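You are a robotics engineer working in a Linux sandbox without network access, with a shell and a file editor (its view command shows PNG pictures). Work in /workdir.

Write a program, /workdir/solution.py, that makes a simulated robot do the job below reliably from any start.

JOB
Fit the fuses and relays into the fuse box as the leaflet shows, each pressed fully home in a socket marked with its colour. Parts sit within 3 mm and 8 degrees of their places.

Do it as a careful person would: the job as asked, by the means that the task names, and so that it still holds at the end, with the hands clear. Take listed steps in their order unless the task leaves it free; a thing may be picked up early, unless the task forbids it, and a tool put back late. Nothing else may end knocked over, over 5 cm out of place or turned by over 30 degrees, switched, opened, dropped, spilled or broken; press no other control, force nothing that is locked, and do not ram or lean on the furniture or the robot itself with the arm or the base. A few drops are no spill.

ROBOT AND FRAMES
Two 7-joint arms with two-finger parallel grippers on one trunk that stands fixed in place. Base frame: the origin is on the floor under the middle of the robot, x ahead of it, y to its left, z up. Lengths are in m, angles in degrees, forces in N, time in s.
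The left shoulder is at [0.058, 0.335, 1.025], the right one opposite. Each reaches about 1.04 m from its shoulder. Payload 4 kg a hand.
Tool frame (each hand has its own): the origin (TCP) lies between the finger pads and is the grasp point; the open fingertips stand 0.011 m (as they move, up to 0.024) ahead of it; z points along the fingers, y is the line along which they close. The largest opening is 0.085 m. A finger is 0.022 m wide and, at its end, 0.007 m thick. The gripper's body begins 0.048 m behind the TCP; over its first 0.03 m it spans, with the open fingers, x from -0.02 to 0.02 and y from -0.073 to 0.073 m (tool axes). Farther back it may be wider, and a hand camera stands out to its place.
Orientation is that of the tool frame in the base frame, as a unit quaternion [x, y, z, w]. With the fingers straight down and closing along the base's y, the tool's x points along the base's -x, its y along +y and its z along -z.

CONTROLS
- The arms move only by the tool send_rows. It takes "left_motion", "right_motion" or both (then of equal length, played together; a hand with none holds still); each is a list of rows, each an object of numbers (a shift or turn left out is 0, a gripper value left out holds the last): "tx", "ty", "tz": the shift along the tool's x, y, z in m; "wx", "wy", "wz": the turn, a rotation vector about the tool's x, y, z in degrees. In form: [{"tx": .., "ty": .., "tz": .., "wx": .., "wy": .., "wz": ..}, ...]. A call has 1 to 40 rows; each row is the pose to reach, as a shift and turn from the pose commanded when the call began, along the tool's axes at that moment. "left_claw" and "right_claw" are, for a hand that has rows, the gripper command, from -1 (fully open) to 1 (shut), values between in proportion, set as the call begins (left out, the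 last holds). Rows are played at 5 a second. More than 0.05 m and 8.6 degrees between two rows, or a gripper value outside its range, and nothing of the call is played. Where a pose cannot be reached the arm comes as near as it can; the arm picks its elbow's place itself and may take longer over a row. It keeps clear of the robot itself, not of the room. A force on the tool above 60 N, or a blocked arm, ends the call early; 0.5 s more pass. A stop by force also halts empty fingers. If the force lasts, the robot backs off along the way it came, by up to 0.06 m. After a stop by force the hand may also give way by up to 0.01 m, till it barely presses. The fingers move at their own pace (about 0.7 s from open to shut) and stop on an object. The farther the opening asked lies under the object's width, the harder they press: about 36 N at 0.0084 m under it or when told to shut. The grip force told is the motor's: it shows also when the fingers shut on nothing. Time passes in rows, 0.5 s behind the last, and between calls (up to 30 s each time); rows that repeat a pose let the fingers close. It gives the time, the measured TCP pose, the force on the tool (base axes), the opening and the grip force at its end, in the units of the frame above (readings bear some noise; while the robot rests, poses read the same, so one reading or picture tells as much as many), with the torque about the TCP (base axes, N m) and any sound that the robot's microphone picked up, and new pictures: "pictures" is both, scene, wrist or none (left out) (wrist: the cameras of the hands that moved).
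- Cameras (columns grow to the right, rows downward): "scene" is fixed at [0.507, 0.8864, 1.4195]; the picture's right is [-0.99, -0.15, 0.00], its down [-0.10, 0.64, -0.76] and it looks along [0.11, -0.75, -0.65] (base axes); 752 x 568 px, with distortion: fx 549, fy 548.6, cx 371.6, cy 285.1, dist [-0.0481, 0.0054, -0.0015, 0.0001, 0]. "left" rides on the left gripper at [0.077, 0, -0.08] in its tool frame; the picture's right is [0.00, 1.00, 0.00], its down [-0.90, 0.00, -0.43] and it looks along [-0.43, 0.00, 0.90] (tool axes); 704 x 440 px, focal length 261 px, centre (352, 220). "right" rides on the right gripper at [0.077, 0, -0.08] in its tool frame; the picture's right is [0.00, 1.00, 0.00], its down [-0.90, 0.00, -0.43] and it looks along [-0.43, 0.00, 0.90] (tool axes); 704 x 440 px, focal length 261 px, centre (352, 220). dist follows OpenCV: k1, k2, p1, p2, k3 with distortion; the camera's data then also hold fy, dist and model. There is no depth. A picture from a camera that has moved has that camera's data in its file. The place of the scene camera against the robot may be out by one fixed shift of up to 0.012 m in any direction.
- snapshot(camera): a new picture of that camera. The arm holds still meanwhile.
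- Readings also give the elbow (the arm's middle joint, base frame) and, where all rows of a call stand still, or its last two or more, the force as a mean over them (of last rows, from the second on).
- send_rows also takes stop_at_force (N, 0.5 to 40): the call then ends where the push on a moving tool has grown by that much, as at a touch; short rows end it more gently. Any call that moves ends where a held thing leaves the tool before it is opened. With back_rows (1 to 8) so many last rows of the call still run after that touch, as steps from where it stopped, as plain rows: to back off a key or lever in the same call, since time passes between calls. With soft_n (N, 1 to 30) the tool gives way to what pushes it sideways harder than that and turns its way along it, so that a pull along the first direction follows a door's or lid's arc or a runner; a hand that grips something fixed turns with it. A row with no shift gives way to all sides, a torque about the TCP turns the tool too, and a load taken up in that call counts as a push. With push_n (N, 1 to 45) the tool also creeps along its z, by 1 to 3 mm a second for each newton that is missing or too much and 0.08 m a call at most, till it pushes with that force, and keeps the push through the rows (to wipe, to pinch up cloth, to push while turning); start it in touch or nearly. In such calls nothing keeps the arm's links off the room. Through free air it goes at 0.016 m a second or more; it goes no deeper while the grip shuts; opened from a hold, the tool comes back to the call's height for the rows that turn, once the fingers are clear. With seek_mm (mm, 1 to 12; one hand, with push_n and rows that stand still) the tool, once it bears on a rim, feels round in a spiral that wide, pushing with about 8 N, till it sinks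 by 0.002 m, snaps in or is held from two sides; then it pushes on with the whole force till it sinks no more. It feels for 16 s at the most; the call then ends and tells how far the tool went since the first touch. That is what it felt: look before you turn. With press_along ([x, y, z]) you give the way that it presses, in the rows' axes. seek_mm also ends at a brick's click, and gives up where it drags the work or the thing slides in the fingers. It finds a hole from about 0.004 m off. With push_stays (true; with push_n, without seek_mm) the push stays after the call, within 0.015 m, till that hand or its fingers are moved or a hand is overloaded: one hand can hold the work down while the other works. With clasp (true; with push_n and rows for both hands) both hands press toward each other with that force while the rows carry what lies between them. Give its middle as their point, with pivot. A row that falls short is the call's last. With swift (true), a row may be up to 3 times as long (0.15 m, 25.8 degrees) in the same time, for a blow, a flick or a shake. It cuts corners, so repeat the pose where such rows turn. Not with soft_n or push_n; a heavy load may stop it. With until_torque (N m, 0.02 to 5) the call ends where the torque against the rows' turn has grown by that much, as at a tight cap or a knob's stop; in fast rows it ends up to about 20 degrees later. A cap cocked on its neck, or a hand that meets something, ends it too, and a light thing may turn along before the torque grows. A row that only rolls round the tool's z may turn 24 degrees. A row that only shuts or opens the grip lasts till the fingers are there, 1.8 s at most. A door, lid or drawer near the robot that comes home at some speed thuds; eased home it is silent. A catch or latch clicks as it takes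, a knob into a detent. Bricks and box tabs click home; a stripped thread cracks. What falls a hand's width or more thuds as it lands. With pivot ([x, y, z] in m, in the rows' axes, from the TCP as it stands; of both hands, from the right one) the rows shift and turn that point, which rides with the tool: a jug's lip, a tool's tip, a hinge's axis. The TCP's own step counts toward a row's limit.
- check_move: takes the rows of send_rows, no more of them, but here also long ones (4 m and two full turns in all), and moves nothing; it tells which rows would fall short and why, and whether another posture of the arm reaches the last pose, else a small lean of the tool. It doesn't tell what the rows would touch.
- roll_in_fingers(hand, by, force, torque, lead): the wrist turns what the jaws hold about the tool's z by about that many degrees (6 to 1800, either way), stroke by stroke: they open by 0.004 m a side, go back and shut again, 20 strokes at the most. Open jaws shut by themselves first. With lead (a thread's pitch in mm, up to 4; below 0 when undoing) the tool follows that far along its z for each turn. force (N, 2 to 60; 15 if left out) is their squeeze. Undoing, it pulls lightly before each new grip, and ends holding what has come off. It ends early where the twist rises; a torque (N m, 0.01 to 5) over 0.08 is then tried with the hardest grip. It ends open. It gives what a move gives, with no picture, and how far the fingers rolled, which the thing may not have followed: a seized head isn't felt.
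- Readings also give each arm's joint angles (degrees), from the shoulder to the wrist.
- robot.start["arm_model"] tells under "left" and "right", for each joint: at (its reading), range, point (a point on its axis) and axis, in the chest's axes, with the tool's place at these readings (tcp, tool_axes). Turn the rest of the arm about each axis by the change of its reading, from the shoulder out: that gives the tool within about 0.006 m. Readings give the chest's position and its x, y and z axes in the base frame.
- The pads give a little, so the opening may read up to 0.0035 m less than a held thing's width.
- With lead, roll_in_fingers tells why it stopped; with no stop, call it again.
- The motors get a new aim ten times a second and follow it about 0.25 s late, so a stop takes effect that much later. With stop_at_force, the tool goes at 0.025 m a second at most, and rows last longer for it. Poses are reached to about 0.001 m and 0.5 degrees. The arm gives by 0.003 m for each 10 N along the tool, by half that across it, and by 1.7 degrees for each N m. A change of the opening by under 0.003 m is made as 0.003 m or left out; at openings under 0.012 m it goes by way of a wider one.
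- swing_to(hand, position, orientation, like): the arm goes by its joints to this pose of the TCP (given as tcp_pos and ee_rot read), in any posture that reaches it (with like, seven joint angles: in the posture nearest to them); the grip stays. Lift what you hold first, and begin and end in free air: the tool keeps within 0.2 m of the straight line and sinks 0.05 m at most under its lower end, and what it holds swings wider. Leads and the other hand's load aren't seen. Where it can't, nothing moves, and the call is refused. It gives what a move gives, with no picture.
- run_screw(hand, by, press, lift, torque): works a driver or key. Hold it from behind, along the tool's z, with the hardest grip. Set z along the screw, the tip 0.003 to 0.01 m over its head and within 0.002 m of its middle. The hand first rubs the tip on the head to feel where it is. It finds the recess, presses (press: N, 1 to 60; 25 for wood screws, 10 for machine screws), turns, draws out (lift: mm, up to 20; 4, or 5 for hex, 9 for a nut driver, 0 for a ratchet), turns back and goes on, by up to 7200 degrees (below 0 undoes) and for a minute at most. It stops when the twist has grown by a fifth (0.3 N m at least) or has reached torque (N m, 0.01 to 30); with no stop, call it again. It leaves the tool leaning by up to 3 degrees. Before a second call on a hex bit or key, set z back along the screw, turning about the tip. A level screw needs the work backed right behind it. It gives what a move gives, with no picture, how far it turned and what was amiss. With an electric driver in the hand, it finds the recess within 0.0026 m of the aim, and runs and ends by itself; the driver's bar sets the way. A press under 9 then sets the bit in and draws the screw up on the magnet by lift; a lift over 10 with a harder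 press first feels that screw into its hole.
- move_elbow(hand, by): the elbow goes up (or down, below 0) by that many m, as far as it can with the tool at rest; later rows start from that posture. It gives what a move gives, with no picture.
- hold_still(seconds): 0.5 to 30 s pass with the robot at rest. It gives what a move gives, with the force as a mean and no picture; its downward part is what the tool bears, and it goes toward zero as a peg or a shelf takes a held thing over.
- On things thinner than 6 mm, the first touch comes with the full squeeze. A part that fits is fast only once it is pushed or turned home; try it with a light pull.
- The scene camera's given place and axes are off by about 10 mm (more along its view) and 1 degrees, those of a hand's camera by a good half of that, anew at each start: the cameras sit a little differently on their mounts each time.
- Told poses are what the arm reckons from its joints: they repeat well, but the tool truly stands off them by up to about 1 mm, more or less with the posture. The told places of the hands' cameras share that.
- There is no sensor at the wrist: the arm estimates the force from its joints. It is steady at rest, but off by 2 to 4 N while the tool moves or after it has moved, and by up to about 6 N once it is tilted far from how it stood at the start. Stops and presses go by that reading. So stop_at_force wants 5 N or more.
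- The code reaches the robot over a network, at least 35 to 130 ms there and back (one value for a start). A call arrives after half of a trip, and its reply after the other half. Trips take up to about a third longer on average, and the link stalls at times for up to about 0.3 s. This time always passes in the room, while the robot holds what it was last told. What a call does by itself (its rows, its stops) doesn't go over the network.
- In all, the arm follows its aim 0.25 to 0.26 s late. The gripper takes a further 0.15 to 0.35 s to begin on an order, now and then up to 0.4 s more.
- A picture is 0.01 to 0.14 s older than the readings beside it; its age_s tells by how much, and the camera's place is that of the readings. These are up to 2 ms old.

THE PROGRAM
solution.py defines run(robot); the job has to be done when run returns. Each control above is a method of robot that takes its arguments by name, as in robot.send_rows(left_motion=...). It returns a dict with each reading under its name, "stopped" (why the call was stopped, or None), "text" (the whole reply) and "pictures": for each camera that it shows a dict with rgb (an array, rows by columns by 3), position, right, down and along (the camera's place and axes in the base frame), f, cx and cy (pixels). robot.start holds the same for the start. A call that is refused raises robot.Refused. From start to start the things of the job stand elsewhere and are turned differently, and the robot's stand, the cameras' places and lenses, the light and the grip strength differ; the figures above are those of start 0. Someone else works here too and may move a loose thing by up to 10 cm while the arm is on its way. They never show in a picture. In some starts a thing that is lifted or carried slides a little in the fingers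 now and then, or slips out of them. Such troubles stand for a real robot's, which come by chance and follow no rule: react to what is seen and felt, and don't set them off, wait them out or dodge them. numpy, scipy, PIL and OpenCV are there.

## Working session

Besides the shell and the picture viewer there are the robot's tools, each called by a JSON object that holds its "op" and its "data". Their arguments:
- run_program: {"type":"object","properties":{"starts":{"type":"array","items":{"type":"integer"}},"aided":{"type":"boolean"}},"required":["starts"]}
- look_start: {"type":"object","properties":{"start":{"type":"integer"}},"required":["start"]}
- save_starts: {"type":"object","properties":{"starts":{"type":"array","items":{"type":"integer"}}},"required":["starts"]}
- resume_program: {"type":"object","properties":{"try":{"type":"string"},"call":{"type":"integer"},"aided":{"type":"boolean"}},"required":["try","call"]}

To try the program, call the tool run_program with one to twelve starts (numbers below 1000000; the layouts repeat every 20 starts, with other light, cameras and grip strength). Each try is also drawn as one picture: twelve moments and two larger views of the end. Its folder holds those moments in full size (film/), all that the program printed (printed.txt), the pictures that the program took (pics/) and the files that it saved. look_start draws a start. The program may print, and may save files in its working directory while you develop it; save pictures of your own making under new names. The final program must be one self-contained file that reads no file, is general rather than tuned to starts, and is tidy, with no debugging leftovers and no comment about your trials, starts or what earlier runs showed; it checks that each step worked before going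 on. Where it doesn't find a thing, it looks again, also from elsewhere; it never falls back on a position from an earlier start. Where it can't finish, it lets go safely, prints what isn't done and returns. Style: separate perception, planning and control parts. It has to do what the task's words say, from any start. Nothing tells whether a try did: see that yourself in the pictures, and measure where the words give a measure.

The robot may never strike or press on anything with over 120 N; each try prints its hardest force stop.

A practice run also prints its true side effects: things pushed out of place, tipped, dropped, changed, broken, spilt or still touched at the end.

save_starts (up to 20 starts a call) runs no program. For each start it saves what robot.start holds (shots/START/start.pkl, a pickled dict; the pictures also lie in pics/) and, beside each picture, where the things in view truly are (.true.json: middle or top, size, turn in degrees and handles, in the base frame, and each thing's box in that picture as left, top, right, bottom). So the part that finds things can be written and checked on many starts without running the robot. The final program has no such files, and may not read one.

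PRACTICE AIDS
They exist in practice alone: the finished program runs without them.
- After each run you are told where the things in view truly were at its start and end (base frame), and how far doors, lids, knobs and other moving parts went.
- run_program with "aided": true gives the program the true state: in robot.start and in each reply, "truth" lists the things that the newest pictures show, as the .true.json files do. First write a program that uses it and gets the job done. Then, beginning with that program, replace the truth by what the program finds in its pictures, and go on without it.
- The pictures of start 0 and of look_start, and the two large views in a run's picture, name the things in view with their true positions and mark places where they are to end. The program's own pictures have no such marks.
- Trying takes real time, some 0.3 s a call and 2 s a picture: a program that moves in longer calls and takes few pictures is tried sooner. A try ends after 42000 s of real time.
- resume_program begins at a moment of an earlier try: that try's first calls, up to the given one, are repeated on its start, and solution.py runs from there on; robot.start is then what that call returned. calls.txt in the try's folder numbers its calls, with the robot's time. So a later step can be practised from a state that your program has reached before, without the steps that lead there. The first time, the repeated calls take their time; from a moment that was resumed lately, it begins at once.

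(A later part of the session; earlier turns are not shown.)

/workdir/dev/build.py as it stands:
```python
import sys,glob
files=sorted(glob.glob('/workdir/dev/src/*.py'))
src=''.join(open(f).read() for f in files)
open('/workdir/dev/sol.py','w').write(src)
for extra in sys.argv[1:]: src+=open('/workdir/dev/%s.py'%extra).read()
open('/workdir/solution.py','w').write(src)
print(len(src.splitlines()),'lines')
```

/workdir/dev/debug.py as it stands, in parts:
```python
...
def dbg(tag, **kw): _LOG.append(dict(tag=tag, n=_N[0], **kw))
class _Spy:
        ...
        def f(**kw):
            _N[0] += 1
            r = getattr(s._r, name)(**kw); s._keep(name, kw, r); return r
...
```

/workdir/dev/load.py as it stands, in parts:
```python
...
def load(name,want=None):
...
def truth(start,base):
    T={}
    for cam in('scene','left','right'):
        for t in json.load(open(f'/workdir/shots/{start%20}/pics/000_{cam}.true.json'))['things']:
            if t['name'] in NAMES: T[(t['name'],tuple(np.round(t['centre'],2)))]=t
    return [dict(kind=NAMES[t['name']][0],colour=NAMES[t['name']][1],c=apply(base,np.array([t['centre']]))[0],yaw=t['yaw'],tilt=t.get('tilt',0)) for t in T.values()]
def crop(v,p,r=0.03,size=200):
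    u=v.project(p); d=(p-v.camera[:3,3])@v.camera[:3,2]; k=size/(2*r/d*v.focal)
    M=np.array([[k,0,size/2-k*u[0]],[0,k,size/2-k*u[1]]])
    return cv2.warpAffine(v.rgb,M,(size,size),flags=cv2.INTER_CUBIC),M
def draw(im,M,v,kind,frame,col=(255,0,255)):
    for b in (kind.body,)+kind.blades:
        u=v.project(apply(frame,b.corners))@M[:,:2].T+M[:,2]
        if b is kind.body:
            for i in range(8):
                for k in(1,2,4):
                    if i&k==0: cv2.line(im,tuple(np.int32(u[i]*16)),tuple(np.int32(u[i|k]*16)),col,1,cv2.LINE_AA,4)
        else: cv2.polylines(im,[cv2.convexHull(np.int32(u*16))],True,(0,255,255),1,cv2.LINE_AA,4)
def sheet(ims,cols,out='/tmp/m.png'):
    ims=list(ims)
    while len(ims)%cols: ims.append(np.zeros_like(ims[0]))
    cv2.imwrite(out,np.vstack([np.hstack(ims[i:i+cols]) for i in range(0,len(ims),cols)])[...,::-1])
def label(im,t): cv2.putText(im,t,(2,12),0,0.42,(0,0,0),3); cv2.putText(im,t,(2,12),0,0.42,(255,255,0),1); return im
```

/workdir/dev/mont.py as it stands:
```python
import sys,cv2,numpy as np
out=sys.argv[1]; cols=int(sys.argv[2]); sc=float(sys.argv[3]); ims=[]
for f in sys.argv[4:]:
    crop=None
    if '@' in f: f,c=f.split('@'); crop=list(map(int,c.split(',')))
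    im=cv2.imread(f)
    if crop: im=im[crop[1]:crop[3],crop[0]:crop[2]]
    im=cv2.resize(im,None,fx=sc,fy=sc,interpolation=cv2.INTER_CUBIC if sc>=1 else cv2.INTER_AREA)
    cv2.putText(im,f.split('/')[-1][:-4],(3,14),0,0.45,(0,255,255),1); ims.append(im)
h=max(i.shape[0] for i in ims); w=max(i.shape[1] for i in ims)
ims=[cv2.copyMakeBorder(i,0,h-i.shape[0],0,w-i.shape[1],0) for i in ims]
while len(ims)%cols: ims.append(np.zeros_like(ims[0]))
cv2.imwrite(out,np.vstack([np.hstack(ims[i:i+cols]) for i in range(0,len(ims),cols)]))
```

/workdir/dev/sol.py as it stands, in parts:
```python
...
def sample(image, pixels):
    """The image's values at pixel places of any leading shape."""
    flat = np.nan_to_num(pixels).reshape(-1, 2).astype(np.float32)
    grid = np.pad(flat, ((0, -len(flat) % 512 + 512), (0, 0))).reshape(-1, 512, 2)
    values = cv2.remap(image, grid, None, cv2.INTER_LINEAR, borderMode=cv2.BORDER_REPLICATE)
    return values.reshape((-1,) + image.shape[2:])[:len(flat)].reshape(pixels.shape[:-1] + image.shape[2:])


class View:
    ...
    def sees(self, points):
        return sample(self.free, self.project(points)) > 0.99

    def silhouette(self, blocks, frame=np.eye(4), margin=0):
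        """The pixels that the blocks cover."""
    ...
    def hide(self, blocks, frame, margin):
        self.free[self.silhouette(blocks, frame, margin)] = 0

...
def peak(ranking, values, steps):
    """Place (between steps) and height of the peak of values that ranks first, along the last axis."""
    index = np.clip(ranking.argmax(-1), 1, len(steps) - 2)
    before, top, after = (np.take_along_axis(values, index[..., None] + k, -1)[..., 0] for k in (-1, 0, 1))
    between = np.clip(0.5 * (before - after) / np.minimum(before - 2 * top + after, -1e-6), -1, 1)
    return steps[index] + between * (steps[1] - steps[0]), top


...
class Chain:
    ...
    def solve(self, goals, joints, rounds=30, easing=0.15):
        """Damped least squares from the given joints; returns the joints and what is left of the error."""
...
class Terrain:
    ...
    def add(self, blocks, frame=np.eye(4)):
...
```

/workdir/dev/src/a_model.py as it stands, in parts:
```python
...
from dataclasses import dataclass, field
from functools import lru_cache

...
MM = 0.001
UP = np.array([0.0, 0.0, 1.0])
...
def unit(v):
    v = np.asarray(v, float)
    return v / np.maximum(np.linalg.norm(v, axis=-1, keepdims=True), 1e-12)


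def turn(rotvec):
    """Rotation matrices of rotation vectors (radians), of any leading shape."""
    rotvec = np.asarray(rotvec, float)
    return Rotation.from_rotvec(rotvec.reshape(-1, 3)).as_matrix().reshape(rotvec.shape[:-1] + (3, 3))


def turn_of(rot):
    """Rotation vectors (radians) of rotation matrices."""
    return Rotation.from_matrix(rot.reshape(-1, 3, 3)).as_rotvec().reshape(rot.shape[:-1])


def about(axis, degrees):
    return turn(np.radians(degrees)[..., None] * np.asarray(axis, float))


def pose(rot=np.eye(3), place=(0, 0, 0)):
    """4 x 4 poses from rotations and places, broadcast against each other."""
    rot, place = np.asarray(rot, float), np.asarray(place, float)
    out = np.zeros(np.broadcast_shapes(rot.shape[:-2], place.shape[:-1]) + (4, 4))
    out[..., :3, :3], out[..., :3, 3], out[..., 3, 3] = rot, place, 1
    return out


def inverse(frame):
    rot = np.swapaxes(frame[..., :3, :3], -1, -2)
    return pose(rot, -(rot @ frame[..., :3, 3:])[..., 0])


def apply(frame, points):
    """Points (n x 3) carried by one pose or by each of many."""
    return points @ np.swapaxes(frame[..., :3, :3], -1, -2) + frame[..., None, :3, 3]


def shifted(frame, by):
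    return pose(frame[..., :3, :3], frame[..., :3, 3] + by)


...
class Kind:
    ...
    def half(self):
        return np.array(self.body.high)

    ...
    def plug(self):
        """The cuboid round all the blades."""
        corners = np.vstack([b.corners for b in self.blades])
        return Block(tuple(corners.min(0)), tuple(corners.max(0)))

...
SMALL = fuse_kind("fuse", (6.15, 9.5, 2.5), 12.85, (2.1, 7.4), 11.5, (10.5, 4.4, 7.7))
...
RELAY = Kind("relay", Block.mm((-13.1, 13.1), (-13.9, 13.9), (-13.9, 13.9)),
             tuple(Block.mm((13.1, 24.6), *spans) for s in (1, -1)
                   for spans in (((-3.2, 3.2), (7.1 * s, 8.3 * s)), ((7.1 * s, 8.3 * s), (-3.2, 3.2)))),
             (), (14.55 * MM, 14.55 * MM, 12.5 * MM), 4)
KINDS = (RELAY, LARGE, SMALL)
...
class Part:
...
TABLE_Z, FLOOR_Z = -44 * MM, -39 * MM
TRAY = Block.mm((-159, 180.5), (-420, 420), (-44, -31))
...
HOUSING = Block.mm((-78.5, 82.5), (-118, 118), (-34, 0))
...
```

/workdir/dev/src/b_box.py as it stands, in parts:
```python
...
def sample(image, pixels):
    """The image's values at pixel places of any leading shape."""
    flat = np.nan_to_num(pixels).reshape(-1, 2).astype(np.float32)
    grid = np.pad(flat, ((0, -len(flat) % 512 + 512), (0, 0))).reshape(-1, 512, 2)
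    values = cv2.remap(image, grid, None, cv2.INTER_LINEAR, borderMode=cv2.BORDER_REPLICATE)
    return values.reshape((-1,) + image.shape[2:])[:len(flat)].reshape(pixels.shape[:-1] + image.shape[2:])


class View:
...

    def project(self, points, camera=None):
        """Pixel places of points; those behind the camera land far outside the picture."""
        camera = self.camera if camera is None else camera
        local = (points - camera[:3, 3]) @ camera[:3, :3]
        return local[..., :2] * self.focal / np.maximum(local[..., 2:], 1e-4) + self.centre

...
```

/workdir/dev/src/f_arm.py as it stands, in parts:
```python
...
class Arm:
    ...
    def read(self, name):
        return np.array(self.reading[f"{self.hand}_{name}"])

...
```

View /tmp/m.png

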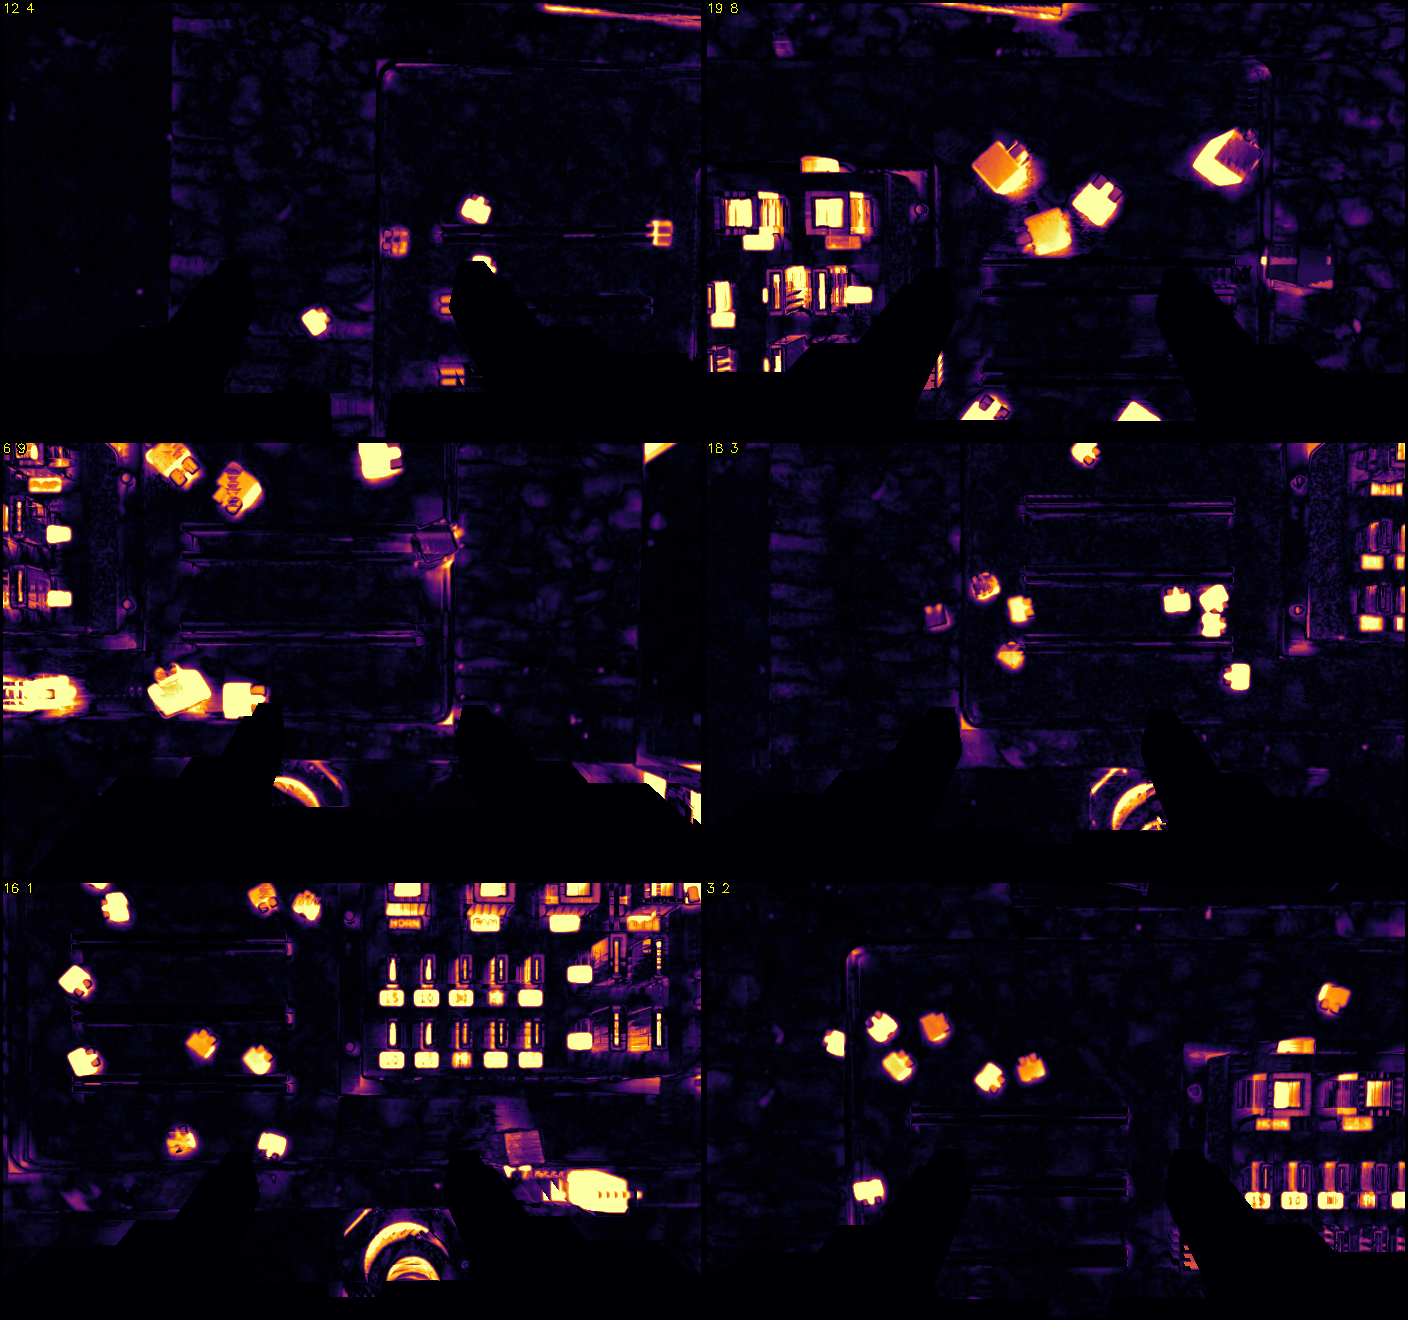

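```bash
cd /workdir && cat > dev/src/c_parts.py <<'E'


# ======================================================================================
# Perception: the parts
# ======================================================================================

class Shape:
    """The edges of a kind of part, to be matched with pictures in many poses at once."""

    def __init__(self, kind):
        self.kind, half, axes, edges = kind, kind.half, np.eye(3), []
        for a, b, c in ((0, 1, 2), (1, 2, 0), (2, 0, 1)):
            for sb, sc in itertools.product((1, -1), repeat=2):
                middle, way = sb * half[b] * axes[b] + sc * half[c] * axes[c], half[a] * axes[a]
                edges.append((middle - way, middle + way, b + 3 * (sb < 0), c + 3 * (sc < 0)))
        for plate in kind.blades + kind.nubs:
            low, high = np.array(plate.low), np.array(plate.high)
            thin = np.argmin(high - low)
            low[thin] = high[thin] = (low[thin] + high[thin]) / 2
            root_a, tip_a, tip_b, root_b = low, [high[0], *low[1:]], high, [low[0], *high[1:]]
            sides = [(root_a, tip_a), (root_b, tip_b)] if plate in kind.blades else []
            edges += [(np.array(start), np.array(end), 6, 7) for start, end in [(tip_a, tip_b), *sides]]
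        rows, spacing = [], np.linalg.norm(half) / 3.6
        for start, end, *faces in edges:
            length = np.linalg.norm(end - start)
            count = max(2, round(length / spacing))
            rows += [(start + share * (end - start), (end - start) / length, faces, length / count / MM)
                     for share in np.linspace(0.5, count - 0.5, count) / count * 0.9 + 0.05]
        self.points, self.ways, self.faces, self.lengths = (np.array(column) for column in zip(*rows))
        self.on_blades = self.faces[:, 0] == 6
        self.normals = np.vstack([axes, -axes])
        self.narrow = np.tile([2 * np.delete(half, a).min() for a in range(3)], 2)

    def facing(self, eyes):
        """For eyes in the part's frame: the narrow side of each face as an angle, below zero for back faces."""
        sights = eyes[:, None] - self.normals * self.kind.half
        return (sights * self.normals).sum(-1) / (sights ** 2).sum(-1) * self.narrow

    def project(self, frames, view):
        """Points (box frame), pixels, directions across the edges, and the edge length that each point shows."""
        eyes = apply(inverse(frames), view.camera[None, :3, 3])[:, 0]
        shown = np.hstack([self.facing(eyes) * view.focal > 2, np.tile([True, False], (len(frames), 1))])
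        weight = np.array([0.0, 1.0, 0.5])[shown[:, self.faces].sum(-1)] * self.lengths
        ray = self.points[self.on_blades] - eyes[:, None]
        ends = (np.array([-1, 1])[:, None, None, None] * self.kind.half - eyes[:, None]) / (ray + 1e-12)
        weight[:, self.on_blades] *= ends.min(0).max(-1) > np.minimum(ends.max(0).min(-1), 1)
        points = apply(frames, self.points)
        pixels = view.project(points)
        along = view.project(apply(frames, self.points + MM * self.ways)) - pixels
        depth = np.maximum((points - view.camera[:3, 3]) @ view.camera[:3, 2], MM)
        weight *= np.minimum(np.linalg.norm(along, axis=-1) * depth / view.focal / MM, 1)
        weight *= sample(view.free, pixels) > 0.99
        return points, pixels, unit(along)[..., ::-1] * [-1, 1], weight

    def rough_scores(self, frames, views):
        """A score with a wide basin: the colour step across the edges, over a few pixels."""
        total = np.zeros(len(frames))
        for view in views:
            _, pixels, across, weight = self.project(frames, view)
            step = sample(view.colour, pixels + 2.2 * across) - sample(view.colour, pixels - 2.2 * across)
            step = np.linalg.norm(step, axis=-1)
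            total += (weight * (step / (step + 45) - 0.3)).sum(1)
        return total / len(views)

    def match(self, frames, view, reach):
        """For each edge point: how far the nearest colour edge lies across it, and how clear that edge is."""
        points, pixels, across, weight = self.project(frames, view)
        used = weight > 0
        steps = np.arange(-reach - 1.25, reach + 1.3, 0.5)
        lines, along = pixels[used][:, None] + steps[:, None] * across[used][:, None], across[used][:, ::-1] * [-1, 1]
        profile = sample(view.colour, lines + 0.8 * along[:, None]) + sample(view.colour, lines - 0.8 * along[:, None])
        rise, steps = np.linalg.norm(profile[:, 3:] - profile[:, :-3], axis=-1) / 2, steps[1:-2] + 0.25
        tops = np.pad((rise[:, 1:-1] >= rise[:, :-2]) & (rise[:, 1:-1] >= rise[:, 2:]), ((0, 0), (1, 1)))
        clear = tops * rise ** 2 / (rise ** 2 + 14 ** 2)
        ranking = clear * rise ** 0.25 * np.exp(-0.5 * (steps / reach) ** 2)
        offsets, clarity = np.zeros((2,) + weight.shape)
        offsets[used] = peak(ranking, rise, steps)[0]
        clarity[used] = np.take_along_axis(clear, ranking.argmax(1)[:, None], 1)[:, 0]
        return points, across, weight, offsets, clarity

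    def refine(self, frames, views, doubt, reaches=(4, 3, 2, 1.5), axes=np.eye(3)):
        """Poses moved onto the edges. doubt: how far each may be off, as shifts and turns along the axes."""
        guess, frames = frames, frames.copy()
        spread = np.kron(np.eye(2), axes) / np.asarray(doubt)[..., None, :]
        prior = spread @ np.swapaxes(spread, -1, -2)
        for reach in reaches:
            slopes, wanted, trust = [], [], []
            for view in views:
                points, across, weight, offsets, clarity = self.match(frames, view, reach)
                local = (points - view.camera[:3, 3]) @ view.camera[:3, :3]
                depth = np.maximum(local[..., 2:], MM)
                slope = np.concatenate([across, -(across * local[..., :2]).sum(-1, keepdims=True) / depth], -1)
                slope = (slope * view.focal / depth) @ view.camera[:3, :3].T
                slopes.append(np.concatenate([slope, np.cross(points - frames[:, None, :3, 3], slope)], -1))
                wanted.append(offsets)
                trust.append(weight / self.lengths.max() * clarity)
            slopes, wanted, trust = (np.concatenate(each, 1) for each in (slopes, wanted, trust))
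            drift = np.hstack([frames[:, :3, 3] - guess[:, :3, 3],
                               turn_of(frames[:, :3, :3] @ guess[:, :3, :3].transpose(0, 2, 1))])[..., None]
            move = np.zeros((len(frames), 6, 1))
            for _ in range(4):
                left = wanted - (slopes @ move)[..., 0]
                weighed = slopes.transpose(0, 2, 1) * (trust / (1 + (3 * left / reach) ** 2))[:, None]
                move = np.linalg.solve(weighed @ slopes + prior, weighed @ wanted[..., None] - prior @ drift)
            frames = pose(turn(move[:, 3:, 0]) @ frames[:, :3, :3], frames[:, :3, 3] + move[:, :3, 0])
        return frames

    def scores(self, frames, views):
        """Edge length (mm, per view) that the pictures confirm, less what they deny; and the share confirmed."""
        confirmed, shown = np.zeros((2, len(frames)))
        for view in views:
            _, _, weight, offsets, clarity = self.match(frames, view, 2)
            confirmed += (weight * clarity * np.exp(-0.5 * (offsets / 0.9) ** 2)).sum(1)
            shown += weight.sum(1)
        return (confirmed - 0.4 * shown) / len(views), confirmed / (shown + 5)

    def face_pixels(self, frame, view):
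        """Pixels spread over each face of the body that the view shows well."""
        shown = self.facing(apply(inverse(frame), view.camera[None, :3, 3]))[0] * view.focal > 4
        grid = np.array(list(itertools.product(np.linspace(-0.65, 0.65, 4), repeat=2)))
        faces = [np.insert(grid, i % 3, 1 - 2 * (i // 3), axis=1) * self.kind.half for i in np.flatnonzero(shown)]
        faces = [view.project(apply(frame, face)) for face in faces]
        return [pixels[sample(view.free, pixels) > 0.99] for pixels in faces]


SHAPES = {kind: Shape(kind) for kind in KINDS}
LOOSE = np.array([6 * MM] * 3 + [0.3] * 3)
LEVEL = np.array([6 * MM, 6 * MM, 0.15 * MM, 0.005, 0.005, 0.3])


def tones(rgb):
    """Lightness and two colour differences, all little changed by shade."""
    r, g, b = np.moveaxis(rgb, -1, 0)
    total = r + g + b + 90
    return np.stack([0.4 * np.log(total), 2.4 * (r - g) / total, 2.4 * ((r + g) / 2 - b) / total], -1)


def oddity(view, step=8, taps=8):
    """How much each pixel of a view from above differs from both its row and its column.

    Rails, rims, grain and table edges all run along one of the two, so little but the parts is left.
    """
    image = tones(cv2.GaussianBlur(view.colour, (0, 0), 1.0))[::2, ::2]
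    (height, width), free, step = image.shape[:2], view.free[::2, ::2], step // 2
    pad = step * taps
    wide = np.pad(np.where(free[..., None] > 0, image, np.nan), ((pad, pad), (pad, pad), (0, 0)), constant_values=np.nan)
    differences = []
    for down, right in ((0, step), (step, 0)):
        line = np.sort(np.stack([wide[pad + k * down:][:height, pad + k * right:][:, :width]
                                 for k in range(-taps, taps + 1)], -1), -1)
        median = np.take_along_axis(line, np.isfinite(line).sum(-1, keepdims=True) // 2, -1)[..., 0]
        differences.append(np.linalg.norm(image - median, axis=-1))
    odd = np.nan_to_num(np.minimum(*differences)) * free
    return cv2.resize(np.float32(odd / (odd + 0.07)), view.free.shape[::-1])


def ground_z(points):
    on_tray = ((points[..., :2] > TRAY.low[:2]) & (points[..., :2] < TRAY.high[:2])).all(-1)
    on_box = ((points[..., :2] > HOUSING.low[:2]) & (points[..., :2] < HOUSING.high[:2])).all(-1)
    return np.where(on_box, 0.0, np.where(on_tray, FLOOR_Z, TABLE_Z))


def rest_height(kind, rot):
    """How high the middle of a part so turned lies over its lowest point."""
    return -(rot[..., 2, :] @ np.vstack([kind.body.corners, kind.plug.corners]).T).min(-1)


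def attitudes(kind):
    """How a part may lie: flat, on its blades, on its head, leaning, on its side."""
    pitches = (0, 90, -90) if kind is RELAY else (0, 90, -90, -45)
    return [about([0, 1, 0], pitch) for pitch in pitches] + ([] if kind is RELAY else [about([1, 0, 0], 90)])


def levelled(kind, frames):
    """The nearest poses that rest squarely on the ground."""
    tops = np.argmax(np.abs(frames[:, 2, :3]), 1)
    ups = frames[np.arange(len(frames)), :3, tops]
    ups = ups * np.sign(ups[:, 2:])
    rot = turn(unit(np.cross(ups, UP)) * np.arccos(np.clip(ups[:, 2:], -1, 1))) @ frames[:, :3, :3]
    return pose(rot, np.column_stack([frames[:, :2, 3], ground_z(frames[:, :3, 3]) + rest_height(kind, rot)]))


def settle(kind, frames, views, reaches=(3, 2, 1.5)):
    """The best of the poses after fitting, with its scores; one that rests squarely is preferred."""
    shape = SHAPES[kind]
    loose = shape.refine(frames, views, LOOSE, reaches)
    frames = np.concatenate([shape.refine(levelled(kind, np.concatenate([frames, loose])), views, LEVEL, reaches), loose])
    scores, shares = shape.scores(frames, views)
    lowest = frames[:, 2, 3] - rest_height(kind, frames[:, :3, :3]) - TABLE_Z
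    scores[-len(loose):] -= 0.12 * np.abs(scores[-len(loose):]) + 2 + np.maximum(-lowest[-len(loose):] / MM - 2, 0) * 5
    best = scores.argmax()
    return frames[best], scores[best], shares[best]


def fit_part(kind, spot, views):
    """The pose in which a part of this kind near the spot best explains the views, with its scores."""
    shape, size = SHAPES[kind], np.linalg.norm(kind.half)
    shifts = np.array(list(itertools.product((-1, 0, 1), (-1, 0, 1), (0,)))) * 0.27 * size
    chosen = []
    for lying in attitudes(kind):
        span = 360 if abs(lying[2, 0]) < 0.9 else 360 / kind.turns
        rot = about(UP, np.arange(0, span, 15.0)) @ lying
        frames = pose(rot[:, None], np.r_[spot[:2], ground_z(spot) + rest_height(kind, lying)] + shifts)
        rough = shape.rough_scores(frames.reshape(-1, 4, 4), views).reshape(frames.shape[:2])
        turns = np.argsort(-rough.max(1))[:6 if not chosen else 2]
        chosen.append(frames[turns, rough[turns].argmax(1)])
    frames = shape.refine(np.concatenate(chosen), views, LOOSE * [1, 1, 0.3, 0.3, 0.3, 1], (5, 4, 3))
    best = frames[np.argsort(-shape.scores(frames, views)[0])[:2]]
    flips = [np.eye(3), about(UP, 180)] + ([about(axis, s) for axis in (UP, [0, 1, 0]) for s in (90, -90)]
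                                           if kind is RELAY else [])
    return settle(kind, (best[:, None] @ pose(np.array(flips))).reshape(-1, 4, 4), views)


def nearest_views(spot, views, count=4):
    around = spot + 0.008 * np.array([[1, 1, 0], [1, -1, 0], [-1, 1, 0], [-1, -1, 0]])
    showing = [view for view in views if view.sees(around).sum() >= 3]
    return sorted(showing, key=lambda view: np.linalg.norm(view.camera[:3, 3] - spot))[:count]


def find_parts(views, tries=45):
    """Fits a part at each spot that stands out in the views from above, the most striking first."""
    cell = 2 * MM
    grid = np.stack(np.meshgrid(np.arange(-0.23, 0.2, cell), np.arange(-0.68, 0.68, cell), [0.0], indexing="ij"), -1)[:, :, 0]
    grid[..., 2] = ground_z(grid)
    layers = [(grid + 0.004 * UP, 5), (grid + 0.02 * UP, 9)]
    pixels = [[view.project(points) for view in views] for points, _ in layers]
    odd = [oddity(view) for view in views]
    seen = [np.sum([sample(view.free, p) for view, p in zip(views, layer)], 0) for layer in pixels]
    spent, parts = np.zeros(grid.shape[:2], bool), []
    for _ in range(tries):
        maps = []
        for layer, count, (_, size) in zip(pixels, seen, layers):
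            mean = np.sum([sample(image, p) for image, p in zip(odd, layer)], 0) / (count + 0.3)
            maps.append(cv2.blur(mean, (size, size)) * (1 + size / 50) * ~spent)
        level, i, j = np.unravel_index(np.argmax(maps), np.shape(maps))
        spot, strength = layers[level][0][i, j], maps[level][i, j]
        if strength < 0.25:
            break
        spent |= np.linalg.norm(grid[..., :2] - spot[:2], axis=-1) < 0.008
        some = nearest_views(spot, views)
        if not some:
            continue
        fits = [(kind, *fit_part(kind, spot, some)) for kind in KINDS]
        kind, frame, score, share = max(fits, key=lambda fit: fit[2])
        dbg("seed", spot=spot, strength=strength, fits=fits, views=some)
        if share < 0.5 or any(np.linalg.norm(part.place - frame[:3, 3]) < 0.011 for part in parts):
            continue
        parts.append(Part(kind, "", frame, share))
        for view, image in zip(views, odd):
            image[view.silhouette([kind.body, kind.plug], frame, 3)] = 0
    return parts
E
python3 dev/build.py debug; cat > dev/ev.py <<'E'
import sys; sys.path.insert(0,'/workdir/dev')
from load import *
def centre(p): return apply(p.frame,np.array([[(p.kind.tip-p.kind.half[0])/2,0,0]]))[0]
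ims=[]
for s in map(int,sys.argv[1:]):
    job,V=load(f'008_start{s}'); V=[v for v in V if v.tag=='survey']
    for v in V: v.hide([HOUSING]+job.standing,np.eye(4),2)
    seeds=[]; sol.dbg=lambda tag,**k: seeds.append(k)
    t=time.time(); P=find_parts(V); T=truth(s,job.arms[0].chain.base)
    print('start',s,'parts',len(P),'seeds',len(seeds),'time %.1f'%(time.time()-t), 'shares',np.sort([p.score for p in P])*100)
    used=set(); errs=[]
    for t in T:
        p=min(P,key=lambda p:np.linalg.norm(centre(p)-t['c'])); e=(centre(p)-t['c'])*1e3
        dy=(np.degrees(np.arctan2(p.frame[1,0],p.frame[0,0]))-t['yaw']+180)%360-180; tilt=np.degrees(np.arccos(-p.frame[2,0]))
        if t['tilt']<20: dy=0
        if np.linalg.norm(e)>3.5 or p.kind is not t['kind'] or abs(dy)>6 or abs(tilt-t['tilt'])>7:
            print('  BAD',t['colour'],t['kind'].name,t['c']*1e3,'got',p.kind.name,e,round(dy),round(tilt),t['tilt'],round(p.score,2))
            k=min(seeds,key=lambda k:np.linalg.norm(k['spot'][:2]-t['c'][:2])); print('     seed',k['spot']*1e3,round(k['strength'],2),[(round(f[2]),round(f[3],2)) for f in k['fits']],len(k['views']))
            for v in (nearest_views(t['c'],V)*2)[:2]:
                im,M=crop(v,t['c'],0.035,220); draw(im,M,v,p.kind,p.frame); ims.append(label(im,f'{s} {t["colour"]} {t["kind"].name}'))
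        else: errs.append(np.r_[e,dy])
        if np.linalg.norm(e)<8: used.add(id(p))
    print('  err rms',np.sqrt(np.mean(np.square(errs),0)),'extra',[(p.kind.name,(p.place*1e3).round().tolist(),round(p.score,2)) for p in P if id(p) not in used])
if ims: sheet(ims[:36],6)
E
python3 dev/ev.py 1 3 5
```

```text
1146 lines
start 1 parts 26 seeds 37 time 11.2 shares [52.3 52.5 53.8 53.9 55.4 55.8 59.2 59.8 59.9 61.1 61.2 62.2 64.6 67.7 69.1 74.  74.4 74.8 75.4 77.2 77.8 78.7 79.4 81.7 85.9 86. ]
  BAD orange large fuse [-163.5  -36.7  -27.7] got large fuse [ 1.8 -1.3 -0.5] -10 132 133 0.6
     seed [-170.  -42.  -40.] 0.85 [(6, np.float64(0.42)), (24, np.float64(0.6)), (6, np.float64(0.44))] 2
  BAD orange large fuse [ -35.8 -329.4  -35.1] got fuse [14.5 -3.1 10.7] 15 178 90 0.52
     seed [ -26. -322.  -35.] 0.72 [(-7, np.float64(0.38)), (17, np.float64(0.48)), (3, np.float64(0.45))] 3
  BAD grey relay [-133.  -213.6  -24.2] got relay [-9.8 -9.6  4.1] 34 180 90 0.56
     seed [-118. -216.  -35.] 0.71 [(-4, np.float64(0.38)), (10, np.float64(0.49)), (10, np.float64(0.52))] 2
  BAD green relay [  33.1 -296.3  -25.5] got relay [ 1.4 -1.6  0.5] 13 90 90 0.68
     seed [  28. -300.  -19.] 0.92 [(73, np.float64(0.68)), (6, np.float64(0.45)), (2, np.float64(0.41))] 4
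  err rms [1.9 0.6 0.9 1. ] extra [('relay', [81.0, -362.0, -25.0], np.float64(0.62)), ('relay', [-45.0, -279.0, -23.0], np.float64(0.75)), ('relay', [-143.0, -223.0, -26.0], np.float64(0.56)), ('fuse', [-21.0, -332.0, -28.0], np.float64(0.52)), ('fuse', [-230.0, -280.0, -30.0], np.float64(0.53)), ('relay', [-226.0, 270.0, -19.0], np.float64(0.54)), ('fuse', [-227.0, 131.0, -31.0], np.float64(0.61)), ('fuse', [-229.0, -123.0, -31.0], np.float64(0.59)), ('relay', [-165.0, 1.0, -30.0], np.float64(0.6)), ('large fuse', [-216.0, -614.0, -21.0], np.float64(0.74)), ('fuse', [177.0, -606.0, -38.0], np.float64(0.54)), ('large fuse', [205.0, -674.0, -33.0], np.float64(0.61))]
start 3 parts 23 seeds 32 time 9.6 shares [50.7 51.9 52.8 53.  56.9 57.1 58.9 61.7 64.6 69.2 72.  72.6 72.7 74.8 74.9 75.1 75.8 76.4 77.6 81.4 81.5 82.9 83. ]
  BAD red large fuse [  88.3 -279.7  -34.2] got large fuse [ 0.3 -2.9 -3. ] 2 89 90 0.53
     seed [  90. -292.  -35.] 0.86 [(-19, np.float64(0.34)), (20, np.float64(0.53)), (0, np.float64(0.42))] 3
  BAD grey relay [-176.4 -399.5  -28.1] got fuse [  9.9   8.1 -13.4] 84 90 93 0.53
     seed [-170. -404.  -40.] 0.75 [(18, np.float64(0.49)), (14, np.float64(0.52)), (14, np.float64(0.55))] 2
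  err rms [0.7 0.4 1.  0.7] extra [('relay', [72.0, -202.0, -24.0], np.float64(0.75)), ('relay', [-118.0, -116.0, -24.0], np.float64(0.62)), ('fuse', [-159.0, -392.0, -33.0], np.float64(0.65)), ('fuse', [-167.0, -388.0, -42.0], np.float64(0.53)), ('fuse', [-231.0, 299.0, -31.0], np.float64(0.52)), ('large fuse', [204.0, -659.0, -33.0], np.float64(0.57)), ('large fuse', [178.0, -605.0, -22.0], np.float64(0.51)), ('relay', [-82.0, 125.0, -22.0], np.float64(0.59))]
start 5 parts 23 seeds 33 time 9.9 shares [50.6 50.6 53.5 60.9 63.6 65.8 70.2 71.4 71.7 74.3 75.4 76.7 79.1 79.2 80.1 82.  82.6 83.9 84.2 84.5 84.8 85.6 87.1]
  err rms [0.4 0.4 0.8 1.1] extra [('relay', [126.0, -155.0, -24.0], np.float64(0.71)), ('relay', [-103.0, -211.0, -25.0], np.float64(0.74)), ('relay', [81.0, 122.0, -25.0], np.float64(0.64)), ('large fuse', [87.0, -126.0, -35.0], np.float64(0.54)), ('large fuse', [-221.0, -440.0, -34.0], np.float64(0.51)), ('large fuse', [-79.0, 128.0, -28.0], np.float64(0.61)), ('large fuse', [194.0, -612.0, -32.0], np.float64(0.51))]
```

View /tmp/m.png

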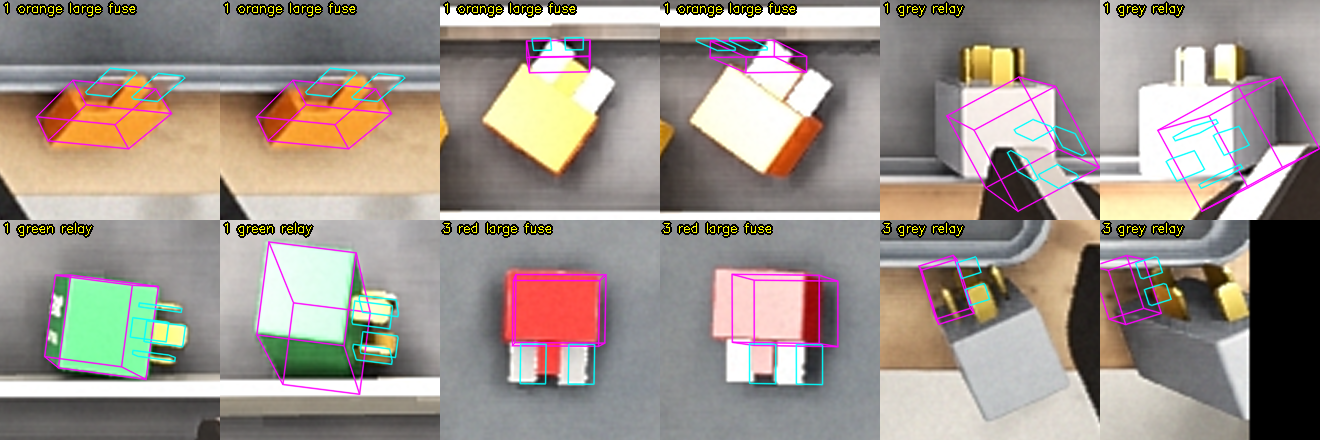

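```bash
cd /workdir && python3 - <<'E'
s=open('dev/src/c_parts.py').read()
old=s[s.index("    def rough_scores("):s.index("    def match(")]
new='''    def rough_scores(self, frames, shifts, views):
        """A score with a wide basin for each pose and shift: how well the pictures' edges line up with the model's."""
        total = np.zeros((len(frames), len(shifts)))
        for view in views:
            _, pixels, across, weight = self.project(frames, view)
            moves = np.float32(view.project(frames[0, :3, 3] + shifts) - view.project(frames[0, :3, 3]))
            which, point = np.nonzero(weight > 0)
            u, v = across[which, point].T
            grain = sample(view.grain, np.float32(pixels[which, point])[:, None] + moves)
            doubled = np.float32(np.stack([u * u - v * v, 2 * u * v], 1) * weight[which, point, None])
            np.add.at(total, which, (grain @ doubled[..., None])[..., 0])
        return total

'''
s=s.replace(old,new)
old=s[s.index("    shape, size = SHAPES[kind], np.linalg.norm(kind.half)"):s.index("    frames = shape.refine(np.concatenate(chosen)")]
new='''    shape, reach = SHAPES[kind], np.arange(-1, 1.1, 0.2 if kind is not SMALL else 1 / 3)
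    shifts = np.array(list(itertools.product(reach, reach, [0]))) * (8 if kind is SMALL else 15) * MM
    chosen = []
    for lying in attitudes(kind):
        span = 360 if abs(lying[2, 0]) < 0.9 else 360 / kind.turns
        frames = pose(about(UP, np.arange(0, span, 15.0)) @ lying, [*spot[:2], ground_z(spot) + rest_height(kind, lying)])
        rough = shape.rough_scores(frames, shifts, views)
        turns = np.argsort(-rough.max(1))[:5 if not chosen else 2]
        chosen.append(shifted(frames[turns], shifts[rough[turns].argmax(1)]))
'''
s=s.replace(old,new)
s=s.replace("LOOSE * [1, 1, 0.3, 0.3, 0.3, 1], (5, 4, 3))","LOOSE * [1, 1, 0.3, 0.3, 0.3, 1], (4, 3, 2))")
s=s.replace("layers = [(grid + 0.004 * UP, 5), (grid + 0.02 * UP, 9)]","layers = [(grid + 0.004 * UP, 2.2), (grid + 0.018 * UP, 4.5)]")
s=s.replace("cv2.blur(mean, (size, size)) * (1 + size / 50) * ~spent","cv2.GaussianBlur(mean, (0, 0), size) * (1 + size / 10) * ~spent")
s=s.replace("if strength < 0.25:","if strength < 0.3:")
s=s.replace('''def nearest_views(''','''def paint(kind, frame, views):
    """Hue (degrees) and strength of the body's colour, and how evenly its faces are coloured."""
    colours, evenness = [], []
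    for view in views:
        for pixels in SHAPES[kind].face_pixels(frame, view):
            if len(pixels) > 7:
                values = sample(view.colour, pixels)
                colours.append(np.median(values, 0) / view.white)
                evenness.append(np.mean(np.linalg.norm(values - np.median(values, 0), axis=1) < 25))
    if not colours:
        return 0.0, 0.0, 0.0
    colours = np.array(colours)
    r, g, b = colours.T
    chroma = (r - (g + b) / 2 + 0.866j * (g - b)) / (colours.max(1) + 30)
    mean = np.average(chroma, weights=np.where(colours.max(1) > 245, 0.1, 1))
    return np.degrees(np.angle(mean)), abs(mean), np.mean(evenness)


def nearest_views(''')
s=s.replace('''        parts.append(Part(kind, "", frame, share))
''','''        parts.append(Part(kind, "", frame, share))
        parts[-1].paint = paint(kind, frame, some)
        parts[-1].odd = np.mean([sample(odd[views.index(v)], np.vstack([np.empty((0, 2))] + SHAPES[kind].face_pixels(frame, v))).mean() for v in some])
        parts[-1].raw = score
''')
open('dev/src/c_parts.py','w').write(s)
s=open('dev/src/b_box.py').read()
s=s.replace('''    def project(self, points, camera=None):''','''    @cached_property
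    def grain(self):
        """The direction of the colour edges near each pixel, as a vector at twice their angle."""
        dx, dy = (cv2.Sobel(self.colour, cv2.CV_32F, *order, scale=1 / 8) for order in ((1, 0), (0, 1)))
        doubled = np.stack([(dx * dx - dy * dy).sum(2), 2 * (dx * dy).sum(2)], -1)
        return cv2.GaussianBlur(doubled / ((dx * dx + dy * dy).sum(2)[..., None] + 12 ** 2), (0, 0), 1.2)

    @cached_property
    def white(self):
        """The colour cast, taken from the grey tray."""
        spots = np.array(list(itertools.product(np.linspace(-0.14, 0.16, 16), np.linspace(-0.4, 0.4, 41), [FLOOR_Z])))
        values = sample(self.colour, self.project(spots[self.sees(spots)]))
        values = values[(values.min(1) > 50) & (values.max(1) < 235)]
        return np.median(values / values.mean(1, keepdims=True), 0) if len(values) > 10 else np.ones(3)

    def project(self, points, camera=None):''')
s=s.replace("flat = np.nan_to_num(pixels).reshape(-1, 2).astype(np.float32)","flat = np.asarray(pixels, np.float32).reshape(-1, 2)")
open('dev/src/b_box.py','w').write(s)
s=open('dev/src/a_model.py').read()
s=s.replace("import lru_cache","import cached_property, lru_cache")
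open('dev/src/a_model.py','w').write(s)
s=open('dev/ev.py').read()
s=s.replace("""    print('start',s,'parts',len(P),'seeds',len(seeds),'time %.1f'%(time.time()-t), 'shares',np.sort([p.score for p in P])*100)""","""    print('start',s,'parts',len(P),'seeds',len(seeds),'time %.1f'%(time.time()-t))""")
s=s.replace("""        if np.linalg.norm(e)<8: used.add(id(p))""","""        if np.linalg.norm(e)<8: used.add(id(p)); stats.append((s,t['kind'].name,t['colour'],p.score,*p.paint,p.odd))""")
s=s.replace("""'extra',[(p.kind.name,(p.place*1e3).round().tolist(),round(p.score,2)) for p in P if id(p) not in used])""",""")
    for p in P:
        if id(p) not in used: stats.append((s,p.kind.name,'?'+str((p.place*1e3).round()),p.score,*p.paint,p.odd))""")
s=s.replace("ims=[]","ims=[];stats=[]").replace("round(f[3],2))","round(float(f[3]),2))")
s+="pickle.dump(stats,open('/tmp/stats%s.pkl'%sys.argv[1],'wb'))\n"
s=s.replace("sheet(ims[:36],6)","sheet(ims[:36],6,'/tmp/m%s.png'%sys.argv[1])")
open('dev/ev.py','w').write(s)
E
python3 dev/build.py debug; export OMP_NUM_THREADS=1; (python3 dev/ev.py 1 3 5 6 7 > /tmp/a.txt 2>&1 &  python3 dev/ev.py 10 12 16 18 19 > /tmp/b.txt 2>&1; wait); cat /tmp/a.txt /tmp/b.txt | grep -v Warn; python3 dev/mont.py /tmp/m.png 1 1 /tmp/m1.png /tmp/m10.png
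```

```text
1184 lines
  parts[-1].odd = np.mean([sample(odd[views.index(v)], np.vstack([np.empty((0, 2))] + SHAPES[kind].face_pixels(frame, v))).mean() for v in some])
  ret = ret.dtype.type(ret / rcount)
start 1 parts 33 seeds 36 time 10.9
  BAD grey relay [-133.  -213.6  -24.2] got large fuse [-4.2 -7.9  2.3] 168 180 90 0.83
     seed [-114. -214.  -35.] 0.58 [(24, 0.51), (0, 0.41), (10, 0.53)] 2
  BAD green relay [  33.1 -296.3  -25.5] got relay [ 1.4 -1.6  0.5] 13 90 90 0.68
     seed [  32. -298.  -21.] 1.04 [(73, 0.68), (10, 0.48), (6, 0.49)] 4
  err rms [1.8 0.5 0.7 0.7]
start 3 parts 27 seeds 36 time 10.3
  BAD grey relay [-176.4 -399.5  -28.1] got relay [ 0.5 -0.3 -0.3] 180 92 93 0.65
     seed [-170. -396.  -40.] 0.83 [(53, 0.65), (20, 0.53), (14, 0.52)] 2
  err rms [0.6 0.4 0.9 0.7]
start 5 parts 30 seeds 33 time 10.6
  err rms [0.4 0.4 0.8 1. ]
start 6 parts 23 seeds 33 time 10.0
  BAD yellow fuse [-171.6  219.5  -39.3] got fuse [-1.6 -0.8 -2.1] -10 93 90 0.8
     seed [-172.  224.  -40.] 0.78 [(26, 0.61), (24, 0.6), (28, 0.8)] 1
  BAD grey relay [   2.1 -403.   -20.5] got relay [-1.6 -0.2 -1.5] -180 97 95 0.58
     seed [  -4. -408.  -21.] 0.73 [(40, 0.58), (-14, 0.32), (-4, 0.38)] 4
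  BAD green relay [-129.8  -57.3  -23. ] got relay [-1.5  0.1 -2.1] 14 90 90 0.62
     seed [-132.  -54.  -21.] 1.07 [(51, 0.62), (11, 0.5), (-1, 0.4)] 3
  err rms [1.3 0.6 1.7 0.7]
start 7 parts 22 seeds 36 time 13.0
  BAD grey relay [-132.9 -189.8  -24.4] got relay [-0.2 -1.2  0.4] 17 90 90 0.76
     seed [-136. -202.  -35.] 0.78 [(80, 0.76), (12, 0.49), (6, 0.52)] 2
  BAD green relay [  22.3 -433.7  -25.5] got relay [0.5 0.2 0.4] -179 105 105 0.71
     seed [  20. -438.  -26.] 1.11 [(69, 0.71), (3, 0.43), (-4, 0.34)] 4
  err rms [0.3 0.7 0.7 0.8]
  parts[-1].odd = np.mean([sample(odd[views.index(v)], np.vstack([np.empty((0, 2))] + SHAPES[kind].face_pixels(frame, v))).mean() for v in some])
  ret = ret.dtype.type(ret / rcount)
start 10 parts 34 seeds 38 time 11.3
  BAD green relay [ -47.  -213.   -24.3] got relay [-0.3 -0.5  0.6] 15 91 90 0.73
     seed [ -46. -210.  -21.] 1.08 [(77, 0.73), (4, 0.42), (-5, 0.37)] 3
  err rms [0.3 0.4 0.7 0.5]
start 12 parts 30 seeds 37 time 11.6
  BAD blue fuse [-168.1  -32.7  -39.5] got fuse [-2.1 -2.  -3.3] -1 90 90 0.57
     seed [-172.  -34.  -40.] 0.72 [(11, 0.48), (11, 0.49), (17, 0.57)] 2
  BAD grey relay [ -33.  -180.6  -23.6] got relay [-0.7  0.5 -1.5] 15 90 90 0.57
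     seed [ -26. -190.  -35.] 0.84 [(44, 0.57), (5, 0.44), (5, 0.5)] 4
  BAD green relay [ -18.8 -398.6  -23.7] got relay [ 0.3  0.4 -1.4] -81 90 90 0.57
     seed [ -24. -396.  -21.] 1.1 [(41, 0.57), (-4, 0.38), (-3, 0.33)] 4
  err rms [1.2 0.5 1.2 0.5]
start 16 parts 31 seeds 35 time 10.6
  BAD grey relay [-142.8   -7.3  -21.7] got relay [-0.1  0.9 -0.9] 179 95 96 0.64
     seed [-146.   -8.  -21.] 0.65 [(46, 0.64), (6, 0.45), (3, 0.5)] 2
  BAD green relay [-106.4 -227.3  -23.8] got relay [0.6 0.3 0.8] -14 91 90 0.76
     seed [-106. -234.  -21.] 1.06 [(82, 0.76), (9, 0.47), (8, 0.5)] 2
  err rms [0.6 0.4 1.4 0.7]
start 18 parts 33 seeds 38 time 11.5
  BAD blue large fuse [   0.2 -179.9  -21.1] got large fuse [ 0.1  0.3 13. ] 0 179 0 0.63
     seed [  -2. -180.  -21.] 0.91 [(-10, 0.36), (34, 0.63), (14, 0.62)] 4
  BAD grey relay [-131.9  -80.1  -23.9] got relay [-0.4  0.4 -0.1] 18 91 90 0.65
     seed [-134.  -92.  -21.] 0.84 [(58, 0.65), (-1, 0.41), (2, 0.44)] 3
  BAD green relay [-140.8 -145.2  -22. ] got relay [-0.7 -0.4 -0.6] -179 95 95 0.6
     seed [-140. -150.  -21.] 1.08 [(43, 0.6), (3, 0.44), (-7, 0.35)] 3
  err rms [0.2 0.6 1.2 0.7]
start 19 parts 29 seeds 36 time 12.5
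  BAD green relay [  91.5 -200.7  -25.2] got relay [ 0.9 -0.4  1.3] 12 91 90 0.71
     seed [  86. -202.  -21.] 1.05 [(72, 0.71), (-1, 0.39), (-10, 0.33)] 3
  err rms [0.9 0.4 0.9 0.5]
```

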